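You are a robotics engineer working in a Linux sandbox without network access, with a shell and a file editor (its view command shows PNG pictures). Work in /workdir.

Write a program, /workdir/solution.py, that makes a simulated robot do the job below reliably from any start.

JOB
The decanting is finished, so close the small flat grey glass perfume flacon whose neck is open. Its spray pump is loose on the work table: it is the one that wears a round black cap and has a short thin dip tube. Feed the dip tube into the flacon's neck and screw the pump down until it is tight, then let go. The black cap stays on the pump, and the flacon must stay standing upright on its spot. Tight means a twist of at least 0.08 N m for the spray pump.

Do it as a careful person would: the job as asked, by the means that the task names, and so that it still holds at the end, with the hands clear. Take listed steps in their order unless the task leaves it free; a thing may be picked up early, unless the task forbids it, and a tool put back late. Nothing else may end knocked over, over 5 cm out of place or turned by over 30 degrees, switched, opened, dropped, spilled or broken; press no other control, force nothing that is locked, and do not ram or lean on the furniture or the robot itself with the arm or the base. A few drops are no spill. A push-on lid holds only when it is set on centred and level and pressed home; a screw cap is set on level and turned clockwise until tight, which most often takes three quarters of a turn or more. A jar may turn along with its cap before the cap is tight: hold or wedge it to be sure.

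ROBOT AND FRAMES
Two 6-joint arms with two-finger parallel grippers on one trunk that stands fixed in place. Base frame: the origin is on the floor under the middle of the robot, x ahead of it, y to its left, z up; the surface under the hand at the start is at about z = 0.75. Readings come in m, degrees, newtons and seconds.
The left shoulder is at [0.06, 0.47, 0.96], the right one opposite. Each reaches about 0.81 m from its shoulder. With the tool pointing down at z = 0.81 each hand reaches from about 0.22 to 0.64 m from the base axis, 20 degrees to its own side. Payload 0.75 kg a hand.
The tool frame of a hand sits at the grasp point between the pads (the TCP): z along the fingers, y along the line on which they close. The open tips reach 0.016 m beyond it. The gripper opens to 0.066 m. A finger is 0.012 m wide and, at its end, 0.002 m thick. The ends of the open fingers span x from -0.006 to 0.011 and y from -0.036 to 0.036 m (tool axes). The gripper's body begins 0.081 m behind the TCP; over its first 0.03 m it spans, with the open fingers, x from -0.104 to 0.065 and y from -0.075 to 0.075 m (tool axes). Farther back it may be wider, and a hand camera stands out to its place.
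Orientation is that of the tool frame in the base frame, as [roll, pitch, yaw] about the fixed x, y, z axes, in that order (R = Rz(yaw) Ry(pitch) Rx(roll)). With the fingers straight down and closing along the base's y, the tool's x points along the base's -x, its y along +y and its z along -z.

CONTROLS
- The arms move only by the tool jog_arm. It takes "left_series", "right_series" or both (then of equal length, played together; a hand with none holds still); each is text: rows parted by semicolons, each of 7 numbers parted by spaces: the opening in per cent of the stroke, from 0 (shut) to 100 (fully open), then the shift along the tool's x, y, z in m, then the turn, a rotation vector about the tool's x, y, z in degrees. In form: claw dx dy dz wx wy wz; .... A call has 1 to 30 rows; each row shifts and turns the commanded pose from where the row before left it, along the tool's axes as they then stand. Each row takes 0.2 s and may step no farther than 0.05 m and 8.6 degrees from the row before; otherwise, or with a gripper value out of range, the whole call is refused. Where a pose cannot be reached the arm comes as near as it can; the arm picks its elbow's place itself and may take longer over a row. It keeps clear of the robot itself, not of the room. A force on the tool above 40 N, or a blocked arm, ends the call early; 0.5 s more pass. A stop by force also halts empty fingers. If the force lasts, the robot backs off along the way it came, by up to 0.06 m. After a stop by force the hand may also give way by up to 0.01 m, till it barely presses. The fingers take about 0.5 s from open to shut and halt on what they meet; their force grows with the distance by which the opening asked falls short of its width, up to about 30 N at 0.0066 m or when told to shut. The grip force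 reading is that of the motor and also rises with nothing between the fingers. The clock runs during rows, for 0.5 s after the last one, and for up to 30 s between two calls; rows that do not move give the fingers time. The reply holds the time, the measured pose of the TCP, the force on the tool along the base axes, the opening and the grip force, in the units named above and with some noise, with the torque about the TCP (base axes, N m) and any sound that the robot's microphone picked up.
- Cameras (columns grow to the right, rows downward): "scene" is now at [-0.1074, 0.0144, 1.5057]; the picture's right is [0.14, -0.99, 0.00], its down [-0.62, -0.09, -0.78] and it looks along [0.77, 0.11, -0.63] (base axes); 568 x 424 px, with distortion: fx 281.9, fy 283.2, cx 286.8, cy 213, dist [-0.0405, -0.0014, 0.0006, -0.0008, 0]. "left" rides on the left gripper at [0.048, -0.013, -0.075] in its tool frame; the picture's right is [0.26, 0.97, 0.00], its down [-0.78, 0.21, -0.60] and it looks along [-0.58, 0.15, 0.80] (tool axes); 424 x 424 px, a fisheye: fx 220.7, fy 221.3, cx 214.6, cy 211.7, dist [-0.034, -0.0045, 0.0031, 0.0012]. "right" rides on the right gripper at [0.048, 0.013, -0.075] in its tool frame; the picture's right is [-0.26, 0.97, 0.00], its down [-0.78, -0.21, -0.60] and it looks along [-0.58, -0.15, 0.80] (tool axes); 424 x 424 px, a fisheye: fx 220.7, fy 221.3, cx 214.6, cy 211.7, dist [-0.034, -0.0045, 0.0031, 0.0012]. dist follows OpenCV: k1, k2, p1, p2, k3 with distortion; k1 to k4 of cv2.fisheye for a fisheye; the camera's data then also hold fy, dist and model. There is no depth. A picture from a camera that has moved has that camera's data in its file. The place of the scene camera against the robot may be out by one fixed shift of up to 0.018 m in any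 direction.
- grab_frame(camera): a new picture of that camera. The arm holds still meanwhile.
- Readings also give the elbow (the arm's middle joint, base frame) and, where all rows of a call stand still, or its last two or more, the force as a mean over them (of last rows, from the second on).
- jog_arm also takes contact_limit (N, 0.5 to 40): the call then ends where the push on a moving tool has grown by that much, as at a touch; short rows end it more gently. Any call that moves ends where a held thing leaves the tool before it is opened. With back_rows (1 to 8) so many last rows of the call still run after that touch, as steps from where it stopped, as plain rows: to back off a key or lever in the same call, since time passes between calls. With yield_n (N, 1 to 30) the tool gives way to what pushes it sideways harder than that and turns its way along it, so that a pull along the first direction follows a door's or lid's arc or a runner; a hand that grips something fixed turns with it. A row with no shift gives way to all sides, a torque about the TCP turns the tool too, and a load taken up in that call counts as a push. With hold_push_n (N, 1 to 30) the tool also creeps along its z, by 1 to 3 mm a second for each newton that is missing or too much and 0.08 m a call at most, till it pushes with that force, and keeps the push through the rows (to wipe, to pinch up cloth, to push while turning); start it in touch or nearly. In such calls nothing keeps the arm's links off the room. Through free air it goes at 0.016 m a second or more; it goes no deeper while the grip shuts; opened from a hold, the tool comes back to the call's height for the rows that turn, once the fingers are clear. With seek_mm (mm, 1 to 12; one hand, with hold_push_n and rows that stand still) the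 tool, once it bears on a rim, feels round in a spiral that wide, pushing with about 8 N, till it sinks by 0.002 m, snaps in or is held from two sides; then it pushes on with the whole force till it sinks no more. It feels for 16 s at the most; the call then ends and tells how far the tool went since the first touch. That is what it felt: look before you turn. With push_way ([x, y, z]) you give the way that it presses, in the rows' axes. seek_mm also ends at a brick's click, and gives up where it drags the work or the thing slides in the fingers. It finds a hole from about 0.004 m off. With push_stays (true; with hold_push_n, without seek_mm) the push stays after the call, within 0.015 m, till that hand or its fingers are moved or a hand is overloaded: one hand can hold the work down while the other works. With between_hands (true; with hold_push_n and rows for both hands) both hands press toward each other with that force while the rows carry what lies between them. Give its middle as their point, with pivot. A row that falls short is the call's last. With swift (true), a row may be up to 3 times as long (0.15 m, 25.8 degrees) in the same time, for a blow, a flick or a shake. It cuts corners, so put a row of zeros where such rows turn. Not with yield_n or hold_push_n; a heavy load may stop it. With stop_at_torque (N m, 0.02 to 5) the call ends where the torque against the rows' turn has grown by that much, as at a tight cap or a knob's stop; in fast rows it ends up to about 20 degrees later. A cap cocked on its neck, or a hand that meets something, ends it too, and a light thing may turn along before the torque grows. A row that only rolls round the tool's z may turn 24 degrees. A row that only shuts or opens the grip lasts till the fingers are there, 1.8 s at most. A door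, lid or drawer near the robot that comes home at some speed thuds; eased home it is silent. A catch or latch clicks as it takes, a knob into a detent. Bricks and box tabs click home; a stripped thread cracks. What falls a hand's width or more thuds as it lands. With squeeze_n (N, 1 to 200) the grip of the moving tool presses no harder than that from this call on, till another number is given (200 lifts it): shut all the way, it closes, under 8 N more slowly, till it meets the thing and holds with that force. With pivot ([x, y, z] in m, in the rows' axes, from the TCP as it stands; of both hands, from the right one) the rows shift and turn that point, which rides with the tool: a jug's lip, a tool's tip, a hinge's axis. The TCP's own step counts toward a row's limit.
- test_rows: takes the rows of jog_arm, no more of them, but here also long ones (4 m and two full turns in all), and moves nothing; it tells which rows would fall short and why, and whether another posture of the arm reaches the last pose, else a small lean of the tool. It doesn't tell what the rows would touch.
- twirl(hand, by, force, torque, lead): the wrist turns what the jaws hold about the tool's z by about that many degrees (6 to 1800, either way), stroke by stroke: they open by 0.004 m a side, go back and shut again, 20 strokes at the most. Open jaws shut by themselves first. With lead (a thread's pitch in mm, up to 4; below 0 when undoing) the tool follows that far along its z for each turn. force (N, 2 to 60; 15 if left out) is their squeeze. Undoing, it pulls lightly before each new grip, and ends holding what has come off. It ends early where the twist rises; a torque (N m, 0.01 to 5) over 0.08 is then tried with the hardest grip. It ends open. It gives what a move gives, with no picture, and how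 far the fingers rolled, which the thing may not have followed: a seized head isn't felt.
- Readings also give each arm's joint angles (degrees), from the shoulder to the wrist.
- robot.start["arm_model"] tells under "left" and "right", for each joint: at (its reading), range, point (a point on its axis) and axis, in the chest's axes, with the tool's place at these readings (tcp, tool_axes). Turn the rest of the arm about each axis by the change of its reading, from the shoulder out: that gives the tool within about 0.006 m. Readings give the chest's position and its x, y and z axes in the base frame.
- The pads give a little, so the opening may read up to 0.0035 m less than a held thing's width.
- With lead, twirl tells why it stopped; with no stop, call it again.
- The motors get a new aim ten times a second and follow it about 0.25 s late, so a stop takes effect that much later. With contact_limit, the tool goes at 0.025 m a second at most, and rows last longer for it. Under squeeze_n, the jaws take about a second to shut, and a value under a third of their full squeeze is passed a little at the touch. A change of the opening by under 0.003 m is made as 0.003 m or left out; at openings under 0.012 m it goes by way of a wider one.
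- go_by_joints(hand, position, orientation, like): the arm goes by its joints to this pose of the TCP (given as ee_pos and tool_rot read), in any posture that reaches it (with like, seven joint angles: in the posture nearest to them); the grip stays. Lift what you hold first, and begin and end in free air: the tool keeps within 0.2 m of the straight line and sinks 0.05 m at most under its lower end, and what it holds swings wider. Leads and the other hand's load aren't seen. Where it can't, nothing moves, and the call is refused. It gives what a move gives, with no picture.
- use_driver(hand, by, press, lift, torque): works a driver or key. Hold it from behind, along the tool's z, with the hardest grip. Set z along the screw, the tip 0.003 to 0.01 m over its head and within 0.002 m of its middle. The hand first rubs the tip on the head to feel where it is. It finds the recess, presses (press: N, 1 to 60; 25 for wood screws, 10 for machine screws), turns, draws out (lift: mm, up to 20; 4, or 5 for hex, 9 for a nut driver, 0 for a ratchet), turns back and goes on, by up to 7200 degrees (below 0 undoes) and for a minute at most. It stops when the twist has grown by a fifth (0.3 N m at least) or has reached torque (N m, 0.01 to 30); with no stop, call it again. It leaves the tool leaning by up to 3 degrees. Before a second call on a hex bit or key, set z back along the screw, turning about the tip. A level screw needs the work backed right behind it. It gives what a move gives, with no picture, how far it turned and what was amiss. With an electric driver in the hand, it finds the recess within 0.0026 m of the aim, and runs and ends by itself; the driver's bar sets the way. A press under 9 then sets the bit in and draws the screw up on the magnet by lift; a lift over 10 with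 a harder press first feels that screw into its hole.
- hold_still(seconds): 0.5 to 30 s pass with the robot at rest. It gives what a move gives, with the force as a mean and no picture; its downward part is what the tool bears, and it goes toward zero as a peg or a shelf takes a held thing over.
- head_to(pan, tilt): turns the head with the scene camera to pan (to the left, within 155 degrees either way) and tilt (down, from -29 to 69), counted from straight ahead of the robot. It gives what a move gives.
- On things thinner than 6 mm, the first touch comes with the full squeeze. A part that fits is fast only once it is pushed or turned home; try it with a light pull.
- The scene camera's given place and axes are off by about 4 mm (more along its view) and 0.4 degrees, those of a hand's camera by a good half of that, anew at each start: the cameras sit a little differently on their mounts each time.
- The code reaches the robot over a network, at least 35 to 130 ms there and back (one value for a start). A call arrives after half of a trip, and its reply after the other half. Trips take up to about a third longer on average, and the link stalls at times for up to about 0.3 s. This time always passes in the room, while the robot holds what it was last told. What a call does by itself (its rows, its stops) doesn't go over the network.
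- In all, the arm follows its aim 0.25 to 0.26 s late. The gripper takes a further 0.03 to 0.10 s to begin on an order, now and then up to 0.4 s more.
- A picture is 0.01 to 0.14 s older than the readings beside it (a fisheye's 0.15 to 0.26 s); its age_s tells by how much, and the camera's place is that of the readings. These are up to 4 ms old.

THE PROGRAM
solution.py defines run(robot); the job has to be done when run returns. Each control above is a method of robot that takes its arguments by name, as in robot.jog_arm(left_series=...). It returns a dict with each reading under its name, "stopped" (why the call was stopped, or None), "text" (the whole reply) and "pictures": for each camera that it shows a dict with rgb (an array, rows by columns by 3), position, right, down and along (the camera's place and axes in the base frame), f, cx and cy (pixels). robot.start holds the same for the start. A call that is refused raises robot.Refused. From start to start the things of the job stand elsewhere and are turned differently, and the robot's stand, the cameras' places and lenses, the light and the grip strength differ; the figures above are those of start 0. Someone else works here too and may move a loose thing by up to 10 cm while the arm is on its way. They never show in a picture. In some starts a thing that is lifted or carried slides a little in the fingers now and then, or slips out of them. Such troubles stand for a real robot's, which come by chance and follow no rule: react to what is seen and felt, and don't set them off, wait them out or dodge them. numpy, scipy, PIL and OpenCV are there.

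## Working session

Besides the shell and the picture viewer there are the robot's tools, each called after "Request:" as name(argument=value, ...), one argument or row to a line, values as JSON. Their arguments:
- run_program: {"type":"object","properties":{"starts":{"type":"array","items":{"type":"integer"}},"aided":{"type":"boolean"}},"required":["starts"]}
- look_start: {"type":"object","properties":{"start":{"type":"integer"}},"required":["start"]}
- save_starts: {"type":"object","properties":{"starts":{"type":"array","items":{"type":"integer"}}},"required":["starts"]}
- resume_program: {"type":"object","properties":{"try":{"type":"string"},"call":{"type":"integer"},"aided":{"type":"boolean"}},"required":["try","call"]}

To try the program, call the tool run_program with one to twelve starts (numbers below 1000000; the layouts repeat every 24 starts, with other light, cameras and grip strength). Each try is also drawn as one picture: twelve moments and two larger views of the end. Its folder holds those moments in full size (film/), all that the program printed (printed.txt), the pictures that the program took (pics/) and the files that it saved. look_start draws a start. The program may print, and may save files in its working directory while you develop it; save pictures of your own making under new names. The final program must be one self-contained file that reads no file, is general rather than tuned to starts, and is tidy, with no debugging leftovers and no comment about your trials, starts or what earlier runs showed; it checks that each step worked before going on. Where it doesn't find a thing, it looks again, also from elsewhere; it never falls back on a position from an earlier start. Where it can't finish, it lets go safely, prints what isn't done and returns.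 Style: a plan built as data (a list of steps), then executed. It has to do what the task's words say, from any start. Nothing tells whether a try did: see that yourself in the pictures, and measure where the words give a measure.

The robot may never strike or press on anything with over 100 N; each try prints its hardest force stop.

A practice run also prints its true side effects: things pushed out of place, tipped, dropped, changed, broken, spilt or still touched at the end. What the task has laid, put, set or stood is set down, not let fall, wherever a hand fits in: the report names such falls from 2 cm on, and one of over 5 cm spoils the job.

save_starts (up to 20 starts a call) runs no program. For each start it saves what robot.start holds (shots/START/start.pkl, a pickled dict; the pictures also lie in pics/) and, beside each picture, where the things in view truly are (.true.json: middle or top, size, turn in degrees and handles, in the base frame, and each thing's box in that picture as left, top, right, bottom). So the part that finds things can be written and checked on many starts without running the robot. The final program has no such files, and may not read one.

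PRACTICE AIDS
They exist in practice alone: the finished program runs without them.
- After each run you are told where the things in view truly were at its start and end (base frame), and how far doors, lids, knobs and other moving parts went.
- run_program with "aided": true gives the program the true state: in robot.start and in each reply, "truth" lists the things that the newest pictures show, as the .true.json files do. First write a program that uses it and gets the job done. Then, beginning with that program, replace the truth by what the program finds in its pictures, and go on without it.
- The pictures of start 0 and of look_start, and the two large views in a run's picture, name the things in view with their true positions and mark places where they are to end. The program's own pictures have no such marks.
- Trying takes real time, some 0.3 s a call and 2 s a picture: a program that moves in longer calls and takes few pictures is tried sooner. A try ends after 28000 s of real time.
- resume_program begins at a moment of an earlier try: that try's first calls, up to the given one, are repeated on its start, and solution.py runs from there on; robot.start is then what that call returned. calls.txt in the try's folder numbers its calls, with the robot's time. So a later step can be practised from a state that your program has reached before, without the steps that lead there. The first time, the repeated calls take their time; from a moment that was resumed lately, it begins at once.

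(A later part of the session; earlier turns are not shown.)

```bash
cd /workdir; ls; wc -l src/*.py dev/*.py; cat build.sh; cat src/e_job.py
```

```text
W.pkl
W2.pkl
an1.py
an2.py
an3.py
an4.py
an5.py
an6.py
build.sh
cam.py
dev
ed.py
fit0.pkl
fit1.pkl
grips.pkl
lab.pkl
lab2.pkl
lib0.py
m.png
m1.png
mont.py
pics
runs
shots
solution.py
src
src_030
src_032
start0
t1.py
t_c.py
t_c2.py
t_close.py
t_d.py
t_d1.py
t_d2.py
t_d3.py
t_de.py
t_dn.py
t_dv.py
t_finger.py
t_fits.py
t_g.sh
t_gd.py
t_gd2.py
t_j.py
t_k.py
t_l.py
t_l2.py
t_last.py
t_ld.py
t_mask.py
t_plan.py
t_s.py
t_scene.py
t_search.py
t_sum.py
t_v.py
t_wood.py
t_z.py
tab.py
tools.py
v0.pkl
v1.pkl
v2.pkl
v3.pkl
v4.pkl
   103 src/a_geometry.py
   351 src/b_vision.py
   257 src/c_arm.py
   212 src/d_planning.py
   563 src/e_job.py
    53 src/h_plan.py
   134 dev/aid.py
    94 dev/arm.py
    48 dev/base.py
    25 dev/collect.py
    44 dev/exp1.py
    29 dev/exp2.py
    24 dev/exp3.py
    12 dev/exp4.py
    13 dev/exp5.py
    16 dev/exp6.py
    13 dev/exp7.py
    19 dev/exp8.py
    16 dev/exp_joint.py
    18 dev/exph.py
    32 dev/kin.py
    67 dev/vis.py
  2143 total
#!/bin/bash
cd /workdir; cat src/*.py > solution.py
for f in "$@"; do cat dev/$f.py >> solution.py; done
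python -c "import ast;ast.parse(open('solution.py').read())" && wc -l solution.py


# ---------------------------------------------------------------- the job

WORK_CENTRE, WORK_HALF = np.array([0.42, 0.0, TABLE]), (0.23, 0.32)
COMB = list(product((0.34, 0.49), (0.0, 0.17, -0.17)))
MIDWAY = np.array([0.33, 0.0, TABLE])   # both arms reach here
AROUND = np.arange(0, 360, 10)
FEED_GRIP = (FEED_SLANT, 180)
SPINS = np.outer(range(-20, 21, 10), UP)
STAND_OFF = 0.05                        # from this far back the feeding hand sees the whole flacon
PUMP_SURE, FLACON_SURE = 0.7, 0.35      # the least scores that count anywhere on the table
PUMP_SEEN, FLACON_SEEN = 0.55, 0.6      # and those that confirm a thing where it is expected
CAP_SEEN, BODY_SEEN = 0.4, 0.28
SCREW_OPENING = 0.046
DRIFT = 0.007                           # a flacon dragged farther than this is slid back
THREAD = 450                            # degrees that surely take the pump to the end of its thread
TIGHT_TWIST = 0.1                       # N m
RUN_PUSH, PROOF_PUSH = 18, 13           # N; even under the lesser push the flacon takes over 0.1 N m to turn
PROOF_TURN, FOLLOWED = 42, 9            # degrees of a proving stroke, and of a flacon that has plainly turned along

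# What has become of the pump.
LOST, AWKWARD, CARRIED, HANDY = "not found", "lying awkwardly", "being moved", "lying within reach"
HELD, SUNK, ON_NECK = "in the hand", "held on the neck", "loose on the neck"
TIGHT, DONE = "tight but unchecked", "done"


class Job:
    def __init__(self, robot):
        self.link = Link(robot)
        self.arms = [Arm(self.link, side) for side in ("left", "right")]
        self.views = [View(robot.start["pictures"]["scene"])]
        self.table = Table(self.views[0])
        self.surveys = 0
        self.state = LOST
        self.pump = None                # where it lies
        self.arm = None                 # the arm that works it
        self.feeds = []                 # the azimuths from which feeding has been tried
        self.feeds_in_grip = 0          # and how often since the pump was last picked up
        self.watched = None             # the flacon and the held pump as the other hand's camera sees them
        self.stroke = None
        self.turned = 0.0               # degrees by which the pump has been screwed down

    def other(self, arm):
        return self.arms[arm is self.arms[0]]

    @property
    def mouth(self):
        return np.r_[self.table.flacon.place[:2], TABLE + FLACON_HEIGHT]

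    @property
    def cap(self):
        """The cap on the neck, where the last picture put it."""
        place, axes, score = self.table.flacon
        return Sight(place + SEATED * axes[:, 2], axes, score)

    @property
    def yaw(self):
        return azimuth(self.table.flacon.axes[:, 0])

    # ---- moving about

    def travel(self, arm, place, axes):
        goal = arm.linkage.joints(place, axes)
        if arm.linkage.slack(goal) < -9:
            raise Setback(f"the {arm.side} arm cannot reach there")
        arm.follow(route(self.table, arm, self.other(arm), goal), pace=0.7 if arm.load else 1.0)

    def park(self, arm):
        toward = 25 * arm.linkage.sign
        place = arm.linkage.shoulder + 0.25 * heading(toward) + 0.07 * UP
        if length(place - arm.place) > 0.03:
            self.travel(arm, place, leaning(toward, 0))

    def park_both(self):
        for arm in sorted(self.arms, key=lambda arm: -arm.place[2]):
            self.park(arm)

    def backdrop_cost(self, target, sights):
        """How poorly a thing would stand out from what lies behind it along these lines of sight."""
        behind = target + sights * ((target[2] - TABLE) / np.maximum(-sights[..., 2:], 0.01))
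        return dazzle(sights) + np.minimum(shortfall(self.table.room(behind), 0.03, 0.025), 3)

    def look_at(self, target, distance, slope):
        """A picture of a target, taken by an empty hand from about this distance and elevation."""
        options = []
        for arm in self.arms:
            places, axes, sights = viewpoints(arm, target)
            costs = (self.table.cost(arm, places, axes, FULL_OPENING) + self.backdrop_cost(target, sights)
                     + ((length(sights) - distance) / 0.03) ** 2 + ((elevation(sights) - slope) / 12) ** 2
                     + shortfall(places[:, 2], TABLE + 0.11, 0.005)
                     + np.abs(arm.linkage.joints(places, axes) - arm.joints).max(1) / 100)
            best = np.argmin(costs)
            options.append((np.inf if arm.load else costs[best], arm, places[best], axes[best]))
        _, arm, place, axes = options[cheapest([option[0] for option in options], "look at the table")[0]]
        self.park(self.other(arm))
        arm.open(FULL_OPENING)
        self.travel(arm, place, axes)
        return arm.view()

    # ---- finding the things

    def find_flacon(self):
        self.park_both()
        self.link.call("head_to", pan=(0, 10, -10)[self.surveys % 3], tilt=52)
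        self.surveys += 1
        self.views = [self.link.view("scene")]
        self.table.chart(self.views[0])
        self.table.flacon = self.locate(search_flacon, FLACON_SURE, "the flacon")

    def inspect_neck(self):
        """Once feeding has been tried, the pump may stand on the neck or have fallen off it."""
        if not (self.feeds and self.capped(self.look_at(self.mouth, 0.16, 55), 0.03)):
            self.state = LOST
        elif self.state == LOST:
            self.state = ON_NECK

    def find_pump(self):
        if self.feeds and self.capped(self.views[-1], 0.01):
            self.state = ON_NECK
        else:
            self.pump = self.locate(search_pump, PUMP_SURE, "the pump")
            self.judge_lie()

    def locate(self, search, sure, name):
        """Follow the head camera's leads, and then comb the table, until a hand's picture shows the thing."""
        def best_in(view):
            below = np.r_[view.eye[:2], TABLE]
            return ranked(sight for sight in search(view, below, 1.2 * (view.eye[2] - TABLE))
                          if elevation(sight.place - view.eye) > 38 and self.table.room(sight.place) > -0.015)[0]

        leads = [lead.place for lead in search(self.views[0], WORK_CENTRE, WORK_HALF)[:3] if lead.score > 0.15]
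        best = ranked(map(best_in, self.views[1:]))[0]
        for lead in leads + COMB:
            if best.score > sure:
                break
            self.views.append(self.look_at(np.r_[lead[:2], TABLE + 0.02], 0.2, 70))
            best = best_in(self.views[-1])
        if best.score <= sure:
            raise Setback(f"{name} is not to be seen on the table")
        return best

    def sight_pump(self, view):
        """Find the lying pump in a close picture, near where it was or farther off."""
        for half in (0.05, 0.14):
            self.pump = ranked([search_pump(view, self.pump.place, half)[0], self.pump._replace(score=PUMP_SURE)])[0]
            if self.pump.score > PUMP_SURE:
                return self.follow_pump(view, 0.003)
        raise Setback("the pump is not where it was seen")

    def follow_pump(self, view, doubt, table=TABLE):
        self.pump = view.at_height(refine(pump_score, view, self.pump, doubt, 0, spin=3, depth=0.005), table + CAP_RADIUS)
        if self.pump.score < PUMP_SEEN:
            raise Setback("the pump is no longer under the hand")

    def sight_flacon(self, view):
        """The flacon in a close picture, near where it was."""
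        sight = seek(body_score, view, Sight(self.mouth, about("z", self.yaw), 0), 0.03, SPINS[1:-1])
        sight = refine(open_score, view, sight, 0.002, 1.5, spin=2, depth=0.003, pitch=1)
        if sight.score < FLACON_SEEN:
            raise Setback("the flacon is not where it was seen")
        return sight

    def capped(self, view, reach, tilt=np.eye(3), lean=3):
        """Whether a close picture shows the cap standing on the flacon; if so, the flacon's place is renewed."""
        guess = Sight(self.table.flacon.place, tilt @ about("z", self.yaw), 0)
        flacon = seek(closed_score, view, guess, reach, SPINS)
        flacon = flacon._replace(axes=tilt @ about("z", azimuth(flacon.axes[:, 0])))
        flacon = refine(closed_score, view, flacon, 0.0015, lean, spin=3, depth=0.005, pitch=lean)
        cap, body = (mark(score, view, *flacon[:2]) for score in (capped_score, body_score))
        if cap > CAP_SEEN and body > BODY_SEEN:
            self.table.flacon = flacon
        return self.table.flacon is flacon

    # ---- picking up and laying down

    def lying(self):
        """The lying pump's place and the azimuth of its tube."""
        return self.pump.place, azimuth(self.pump.axes[:, 2])

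    def grip_cost(self, arm, cap, tube, slant, spin, roll=0.0):
        return self.table.cost(arm, *grip_pose(cap, tube, slant, spin, roll), PICK_OPENING, HOVER) + (roll / 12) ** 2

    def feed_costs(self, arm, towards):
        """How awkward it is to feed the tube with the fingers pointing to these azimuths."""
        near = feed_pose(self.mouth, towards, SEATED)
        far = feed_pose(self.mouth - STAND_OFF * heading(towards), towards, TUBE_END + 0.025)
        return (np.maximum(self.table.cost(arm, *near, 0, 0.07, flacon=False), self.table.cost(arm, *far, 0, flacon=False))
                + self.backdrop_cost(self.mouth, heading(towards) - 0.6 * UP))

    def plan_feed_grip(self):
        """The arm and grip that take the pump as it lies so that it can be stood upright over the neck."""
        costs = [self.grip_cost(arm, *self.lying(), *FEED_GRIP) + self.feed_costs(arm, AROUND).min()
                 for arm in self.arms]
        return min(costs), self.arms[np.argmin(costs)], FEED_GRIP

    def staging_spots(self):
        """Places and azimuths at which the pump would lie well for the feeding grip, with their costs."""
        x, y, tubes = choices(np.arange(0.27, 0.48, 0.03), np.arange(-0.24, 0.25, 0.03), range(0, 360, 15))
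        spots = np.column_stack([x, y, np.full_like(x, TABLE + CAP_RADIUS)])
        costs = np.min([np.maximum(*(self.grip_cost(arm, spots, tubes + off, *FEED_GRIP) for off in (-10, 10)))
                        + self.feed_costs(arm, AROUND).min() for arm in self.arms], 0)
        costs = np.minimum(costs, 25 + 100 * length(spots - MIDWAY))
        for point in (spots, spots + TUBE_END * heading(tubes), spots - 0.1 * heading(tubes)):
            costs += shortfall(self.table.from_flacon(point), 0.07, 0.02)
        costs += shortfall(self.table.room(spots), 0.07, 0.02) + length(spots - self.pump.place) / 0.3
        few = np.argsort(costs)[:600]
        return spots[few], tubes[few], costs[few]

    def plan_carry(self):
        """The arm and grip that can take the pump as it lies and lay it on a good staging spot."""
        spots, tubes, costs = self.staging_spots()
        grips = choices(range(-50, 41, 5), (0, 180), range(-24, 25, 8))
        plans = []
        for arm in self.arms:
            picks = self.grip_cost(arm, *self.lying(), *grips) + (grips[0] / 30) ** 2
            for k in np.argsort(picks)[:12]:
                onward = (costs + self.grip_cost(arm, spots, tubes, *grips[:2, k])).min()
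                plans.append((picks[k] + onward, arm, tuple(grips[:, k])))
        return min(plans, key=lambda plan: plan[0])

    def hover_over_pump(self, planner):
        """Hover over the pump and plan anew by what the hand sees, until the plan holds; gives its arm and grip."""
        plan = planner()
        for _ in range(4):
            cost, arm, grip = plan
            cheapest([cost], "take the pump")
            self.park(self.other(arm))
            arm.open(FULL_OPENING)
            cap, tube = self.lying()
            place, axes = grip_pose(cap, tube, *grip)
            self.travel(arm, np.r_[place[:2], TABLE + 0.018 + HOVER], axes)
            view = arm.view()
            self.sight_pump(view)
            flacon = search_flacon(view, self.pump.place, 0.12)[0]
            if flacon.score > FLACON_SURE:
                self.table.flacon = flacon
            plan = planner()
            near = length((self.pump.place - cap)[:2]) < 0.03 and abs(wrap(self.lying()[1] - tube)) < 20
            if near and self.grip_cost(arm, *self.lying(), *grip) < min(cost, plan[0]) + 3:
                return arm, grip
        raise Setback("the hand does not come to rest over the pump")

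    def pick_up(self, planner, state):
        """Go down round the cap until the fingertips touch the table, grip it and lift it."""
        self.arm, grip = self.hover_over_pump(planner)
        arm = self.arm
        arm.open(PICK_OPENING)
        for height, within, doubt in ((0.06, 0.003, 0.004), (0.03, 0.002, 0.003), (0.014, 0.0015, 0.002)):
            place, axes = grip_pose(*self.lying(), *grip)
            arm.move(place + height * UP, axes, within)
            self.follow_pump(arm.view(), doubt)
        arm.lower(0.028, line=grip_pose(*self.lying(), *grip))
        arm.relax()
        self.follow_pump(arm.view(), 0.002, arm.place[2] + lowest_tip(arm.axes))
        load = arm.in_tool(self.pump)
        arm.shut(30)
        if not arm.holds_cap():
            raise Setback("the fingers missed the cap")
        arm.load = Sight(load.place * [1, 0, 1], frame(load.axes[:, 2] * [1, 0, 1], np.array([0, 1.0, 0])), 0)
        self.state = state
        arm.move(arm.place + HOVER * UP)
        if self.see_load(arm.view()).score < PUMP_SEEN:
            raise Setback("the pump is not to be seen in the fingers")

    def see_load(self, view, shown=TUBE_END):
        """The pump in the fingers, as it sat there before unless it has plainly shifted or pivoted."""
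        arm, score = self.arm, partial(pump_score, shown=shown)
        if not arm.holds_cap():
            raise Setback("the pump has slipped out of the fingers")
        before = arm.in_base(arm.load)
        pump = track(score, view, before, 0.0005)
        if shown == TUBE_END:
            pivoted = seek(score, view, before, 0.009, np.outer(range(-60, 61, 6), arm.axes[:, 1]))
            pump = pivoted if pivoted.score > pump.score + 0.15 else pump
        if pump.score > PUMP_SEEN:
            arm.load = arm.in_tool(pump)
        return arm.in_base(arm.load)._replace(score=pump.score)

    def lay_down(self):
        """Set the held pump down where it will lie well for the feeding grip."""
        arm, (spots, tubes, costs) = self.arm, self.staging_spots()
        tube = arm.in_tool(self.see_load(arm.view())).axes[:, 2]
        grip = np.clip(np.degrees(np.arcsin(tube[2])), -50, 45), 180 * (tube[0] > 0)
        best = cheapest(costs + self.grip_cost(arm, spots, tubes, *grip), "lay the pump down")
        spot, axes = spots[best], grip_pose(spots[best], tubes[best], *grip)[1]
        self.park(self.other(arm))
        self.travel(arm, spot - axes @ arm.load.place + HOVER * UP, axes)
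        self.see_load(arm.view())
        arm.move(spot - axes @ arm.load.place + 0.012 * UP, axes)
        if not arm.lower(0.035, 0.0025):
            raise Setback("the table does not take the pump")
        arm.relax()
        self.pump, self.state = arm.in_base(arm.load), LOST
        arm.open(2 * CAP_RADIUS + 0.006)
        arm.open(PICK_OPENING)
        arm.move(arm.place + HOVER * UP)
        self.sight_pump(arm.view())
        self.judge_lie()

    def judge_lie(self):
        self.state = HANDY if self.plan_feed_grip()[0] < 8 else AWKWARD

    def take_to_move(self):
        self.pick_up(self.plan_carry, CARRIED)

    def take_to_feed(self):
        self.feeds_in_grip = 0
        self.pick_up(self.plan_feed_grip, HELD)

    # ---- feeding the tube into the neck

    def plan_feed(self):
        """The azimuth to which the feeder's fingers point, and a pose from which the other hand looks across them."""
        arm, watcher, mouth = self.arm, self.other(self.arm), self.mouth
        places, axes, sights = viewpoints(watcher, mouth)
        views = (self.table.cost(watcher, places, axes, FULL_OPENING) + self.backdrop_cost(mouth + 0.015 * UP, sights)
                 + (length(sights) / 0.12) ** 2 + ((elevation(sights) - 36) / 9) ** 2)
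        few = np.argsort(views)[:200]
        cover = balls(watcher, watcher.linkage.joints(places[few], axes[few]), FULL_OPENING)
        lines = mouth - sights[few, None] * np.linspace(0.3, 1, 8)[:, None], np.full(8, 0.012)
        costs = self.feed_costs(arm, AROUND)[:, None] + views[few]
        for row, toward in zip(costs, AROUND):
            row += ((1 - np.abs(np.sin(np.radians(azimuth(sights[few]) - toward)))) / 0.15) ** 2
            own = [balls(arm, arm.linkage.joints(*feed_pose(mouth - back * heading(toward), toward, height)), 0)
                   for back, height in ((0, SEATED), (0, 0.05), (0, 0.08), (STAND_OFF, 0.07))]
            gap = np.min([gap_between(cover, each) for each in own], 0)
            row += np.where(gap > 0.015, shortfall(gap, 0.04, 0.01), np.inf)
            row += shortfall(gap_between(lines, own[1]), 0.005, 0.005)
            row += sum(shortfall(abs(wrap(toward - tried)), 30, 10) for tried in self.feeds)
        i, k = cheapest(costs, "feed the tube and watch it")
        self.feeds.append(AROUND[i])
        return AROUND[i], places[few[k]], axes[few[k]]

    def come_over_neck(self):
        """Hold the pump upright over the flacon, with the other hand's camera looking on."""
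        arm, watcher = self.arm, self.other(self.arm)
        self.feeds_in_grip += 1
        toward, *watching = self.plan_feed()
        axes = feed_pose(self.mouth, toward, 0)[1]
        axes = righting(axes @ arm.load.axes[:, 2]) @ axes
        self.park(watcher)
        watcher.open(FULL_OPENING)
        self.travel(arm, self.mouth + (TUBE_END + 0.025) * UP - STAND_OFF * heading(toward) - axes @ arm.load.place, axes)
        self.travel(watcher, *watching)
        watched, flacon = (self.sight_flacon(hand.view()) for hand in (watcher, arm))
        arm.move(flacon.place + (TUBE_END + 0.018) * UP - axes @ arm.load.place, axes, 0.002)
        flacon = refine(body_score, view := arm.view(), flacon, 0.004, 1.5, spin=2, depth=0.002)
        self.table.flacon = refine(open_score, view, flacon, 0.0015, 1, spin=1, depth=0.002)
        pump = self.see_load(view)
        pump = pump._replace(place=pump.place + watched.place - self.table.flacon.place)
        pump = seek(pump_score, watcher.view(), pump, 0.015, offsets(13, 6) @ np.eye(3)[:2])
        self.watched = watched, arm.in_tool(pump)

    def sight_mouth(self, shown):
        """The way from the cap to the mouth and the tube's direction, by the pictures of both hands.

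        Each camera tells well how the neck lies to the side of the tube, and poorly how far behind it."""
        arm, view, score = self.arm, self.arm.view(), open_score if shown else body_score
        self.table.flacon = refine(score, view, self.table.flacon, 0.0015, 0.4, spin=0.5, depth=0.0005)
        sightings = [(view.eye, self.see_load(view, shown), self.table.flacon)]
        view, (flacon, load) = self.other(arm).view(), self.watched
        flacon, whole = track(score, view, flacon, 0.0001), shown == TUBE_END
        pump = refine(partial(pump_score, shown=shown), view, arm.in_base(load), 0.002, 2 if whole else 0.5, depth=0.002 * whole)
        sightings.append((view.eye, pump, flacon))
        self.watched = flacon, arm.in_tool(pump)
        if whole and min(flacon.score / FLACON_SEEN, self.table.flacon.score / FLACON_SEEN, pump.score / PUMP_SEEN) < 0.75:
            raise Setback("the neck or the tube is out of sight")
        axes = arm.in_base(arm.load).axes
        ways, ups = [], [(np.eye(3) / 5 ** 2, UP @ axes)]
        for eye, pump, flacon in sightings:
            basis = pump.axes.T @ frame(pump.place + shown * pump.axes[:, 2] - eye, pump.axes[:, 2])
            ways.append((basis / np.square([0.0003, 0.0015, 0.008]) @ basis.T, (flacon.place - pump.place) @ pump.axes))
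            ups.append((np.outer(basis[:, 0], basis[:, 0]) / 1.5 ** 2, flacon.axes[:, 2] @ pump.axes))
        way, up = (np.linalg.solve(sum(w for w, _ in pairs), sum(w @ v for w, v in pairs)) for pairs in (ways, ups))
        axes = righting(-axes @ unit(up)) @ axes
        return axes @ way, axes[:, 2]

    def aim_tube(self):
        """Stand the pump upright with the tip of its tube just over the mouth."""
        arm = self.arm
        for attempt in range(7):
            way, tube = self.sight_mouth(TUBE_END)
            miss, lean = length((way - TUBE_END * tube)[:2]), np.degrees(length(tube[:2]))
            if miss < 0.003 and lean < 2 + attempt / 2 and -way[2] < TUBE_END + 0.012:
                return
            axes, tube = (righting(tube) @ arm.axes, -UP) if lean > 2 else (arm.axes, tube)
            over = way + (0.007 + min(miss, 0.008) / 3) * UP - TUBE_END * tube
            arm.move(arm.in_base(arm.load).place + over - axes @ arm.load.place, axes, 0.001)
        raise Setback("the tube's tip does not settle over the mouth")

    def enter(self, end, shown, clearance, depth, tries):
        """Lower the part of the pump that ends at `end` this deep into the mouth.

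        Each time that it lands on the rim, the odds of where the mouth truly is are revised."""
        arm, spots = self.arm, offsets(0.003 + clearance, 0.4 * clearance) @ np.eye(3)[:2]
        odds = 1 / (1 + (length(spots) / 0.0018) ** 2) ** 2

        def fits(spot):
            return np.exp(-(length((spots - spot)[..., :2]) / clearance) ** 2)

        for attempt in range(tries):
            if attempt % 5 == 0:
                way, tube = self.sight_mouth(shown)
                rim, axes = arm.place + way - end * tube, arm.axes
                if length((rim - arm.place)[:2]) > 0.007:
                    raise Setback("the tube is not in line with the neck")
            spot = rim + spots[np.argmax(fits(spots[:, None]) @ odds)]
            if not arm.lower(arm.place[2] - rim[2] + depth, line=(spot, axes)):
                return
            odds *= 1 - 0.9 * fits(arm.place - rim)
            arm.move(np.r_[arm.place[:2], max(rim[2], arm.place[2]) + 0.006], axes)
        raise Setback("the pump does not go down into the neck")

    def feed_tube(self):
        self.enter(TUBE_END, TUBE_END, 0.0025, 0.014, 6)

    def sink_housing(self):
        """Bring the pump down onto the thread; from then on the flacon would come along if it were lifted."""
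        for _ in range(2):
            self.enter(HOUSING_END, 0.033, 0.001, 0.007, 25)
            self.state = SUNK
            self.arm.lower(0.016)
            if -self.sight_mouth(0)[0][2] < HOUSING_END - 0.004:
                return
            self.state = HELD
            self.arm.move(self.arm.place + 0.006 * UP)
        raise Setback("the neck does not take the pump")

    def leave_pump(self):
        arm = self.arm
        arm.relax()
        self.table.flacon = self.table.flacon._replace(place=self.mouth)
        self.state, self.turned = ON_NECK, 0.0
        arm.open(2 * CAP_RADIUS + 0.004)
        arm.open(0.044)
        arm.move(arm.place + 0.06 * UP - 0.02 * arm.axes[:, 2])

    # ---- screwing the pump down

    def plan_stroke(self):
        """The arm and the long, upright clockwise stroke round the cap that suit best."""
        plans = []
        for arm, lean, spin in product(self.arms, range(0, 41, 4), (0, 180)):
            axes = leaning(np.arange(0, 360, 5), lean, spin)
            places = screw_place(self.mouth + SEATED * UP, axes)
            costs = self.table.cost(arm, places, axes, SCREW_OPENING, 0.01, flacon=False)
            joints = arm.linkage.joints(places, axes)
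            costs[np.abs(joints - np.roll(joints, 1, 0)).max(1) > 20] = np.inf
            for span in (150, 120, 90, 70):
                along = np.array([np.roll(costs, k) for k in range(span // 5 + 1)])
                worst = 4 * along.max(0) + np.abs(np.roll(joints[:, 5], span // 10)) / 500
                plans.append((worst.min() + lean / 8 + (150 - span) / 40, arm, Stroke(axes[np.argmin(worst)], span)))
        return plans[cheapest([plan[0] for plan in plans], "turn the cap")[0]][1:]

    def sight_cap(self, reach, lean=3):
        view = self.arm.view()
        if not self.capped(view, reach, self.stroke.tilt, lean):
            raise Setback("the cap is not to be seen on the flacon")
        return view

    def learn_stroke(self):
        """Bring the open fingers round the cap and see, at three places of the stroke, how the hand must stand."""
        arm, stroke = self.arm, self.stroke = self.plan_stroke()
        self.park(self.other(arm))
        arm.open(FULL_OPENING)
        axes = stroke.axes(0.5)
        self.travel(arm, screw_place(self.mouth + SEATED * UP, axes) - 0.07 * axes[:, 2], axes)
        for reach, back in ((0.03, 0.03), (0.008, 0.005)):
            self.sight_cap(reach)
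            arm.move(screw_place(self.cap.place, axes) - back * axes[:, 2], axes, 0.002)
        for share in (0.5, 1.0, 0.0):
            axes = stroke.axes(share)
            arm.move(screw_place(self.cap.place, axes) + 0.003 * UP, axes, 0.002, pace=1.0)
            stroke.learn(share, self.sight_cap(0.012).eye, self.cap)
        self.come_round()

    def come_round(self):
        """Bring the open fingers to the beginning of the stroke; gives the angle by which the flacon has turned."""
        arm, yaw = self.arm, self.yaw
        arm.open(SCREW_OPENING)
        place, axes = self.stroke.pose(0.0)
        arm.move(place + 0.002 * UP, axes, pace=1.0)
        self.sight_cap(0.012, lean=0.7)
        self.stroke.renew(self.cap.place)
        return wrap(yaw - self.yaw, 180)

    def grip_cap(self):
        """Take hold of the cap, and slide the flacon back by it if the strokes have dragged it from its spot."""
        arm, stroke = self.arm, self.stroke
        arm.move(*stroke.pose(0.0), within=0.001)
        arm.relax()
        arm.shut(30)
        if not arm.holds_cap():
            raise Setback("the fingers missed the cap")
        if length(stroke.drift) > DRIFT:
            start = arm.place
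            arm.move(start - stroke.drift, pace=0.3)
            stroke.shift((arm.place - start) * LEVEL)

    def release_cap(self):
        self.arm.relax()
        self.arm.open(SCREW_OPENING)
        self.arm.move(self.arm.place + 0.006 * UP)

    def twist(self, degrees, push, step):
        """Grip the cap, bear down on it, turn it and let go; returns whether the twist rose to that of a tight pump."""
        arm, stroke = self.arm, self.stroke
        self.grip_cap()
        stopped = (arm.bear_along([], push) or
                   arm.bear_along(stroke.path(arm, degrees, step), push, 3, rest=0, swift=True, stop_at_torque=TIGHT_TWIST))
        if stopped and "torque" not in stopped:
            raise Setback(f"the stroke was stopped: {stopped}")
        self.turned += stroke.share(arm) * stroke.span
        self.release_cap()
        return bool(stopped)

    def run_down(self):
        """Turn the pump to the end of its thread, pressing the flacon onto the table so that it stays."""
        for _ in range(12):
            if self.turned > THREAD - 10:
                return
            felt = self.twist(np.clip(THREAD - self.turned, PROOF_TURN, self.stroke.span), RUN_PUSH, 14)
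            self.turned -= max(self.come_round() - 4, 0)
            if felt and self.turned > 270:
                return
        raise Setback("the pump does not run down its thread")

    def prove_tight(self):
        """Short strokes, until the wrist feels the twist or the pressed-down flacon is forced to turn along."""
        followed = 0
        for _ in range(8):
            felt = self.twist(PROOF_TURN, PROOF_PUSH, 14)
            followed = max(followed, 0) + self.come_round()
            if felt or followed > FOLLOWED:
                self.state = TIGHT
                return
        raise Setback("the pump does not come tight")

    def check_closed(self):
        if not self.capped(self.look_at(self.mouth, 0.16, 55), 0.03):
            raise Setback("the cap is not to be seen on the flacon")
        self.park_both()
        self.state = DONE

    # ---- after a setback

    def back_off(self):
        """Let go of a pump that stands on the neck, and raise both hands."""
        if self.state == SUNK:
            self.leave_pump()
        for arm in self.arms:
            if arm.load and not arm.holds_cap():
                arm.load, self.state = None, LOST
            if not arm.load and arm.opening < PICK_OPENING:
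                arm.relax()
                arm.open(PICK_OPENING)
            if arm.place[2] < TABLE + 0.13:
                arm.move(np.r_[arm.place[:2], TABLE + 0.135])
        if self.state in (AWKWARD, HANDY):
            self.state = LOST
        if self.state == HELD and self.feeds_in_grip >= 2:
            self.state = CARRIED
```

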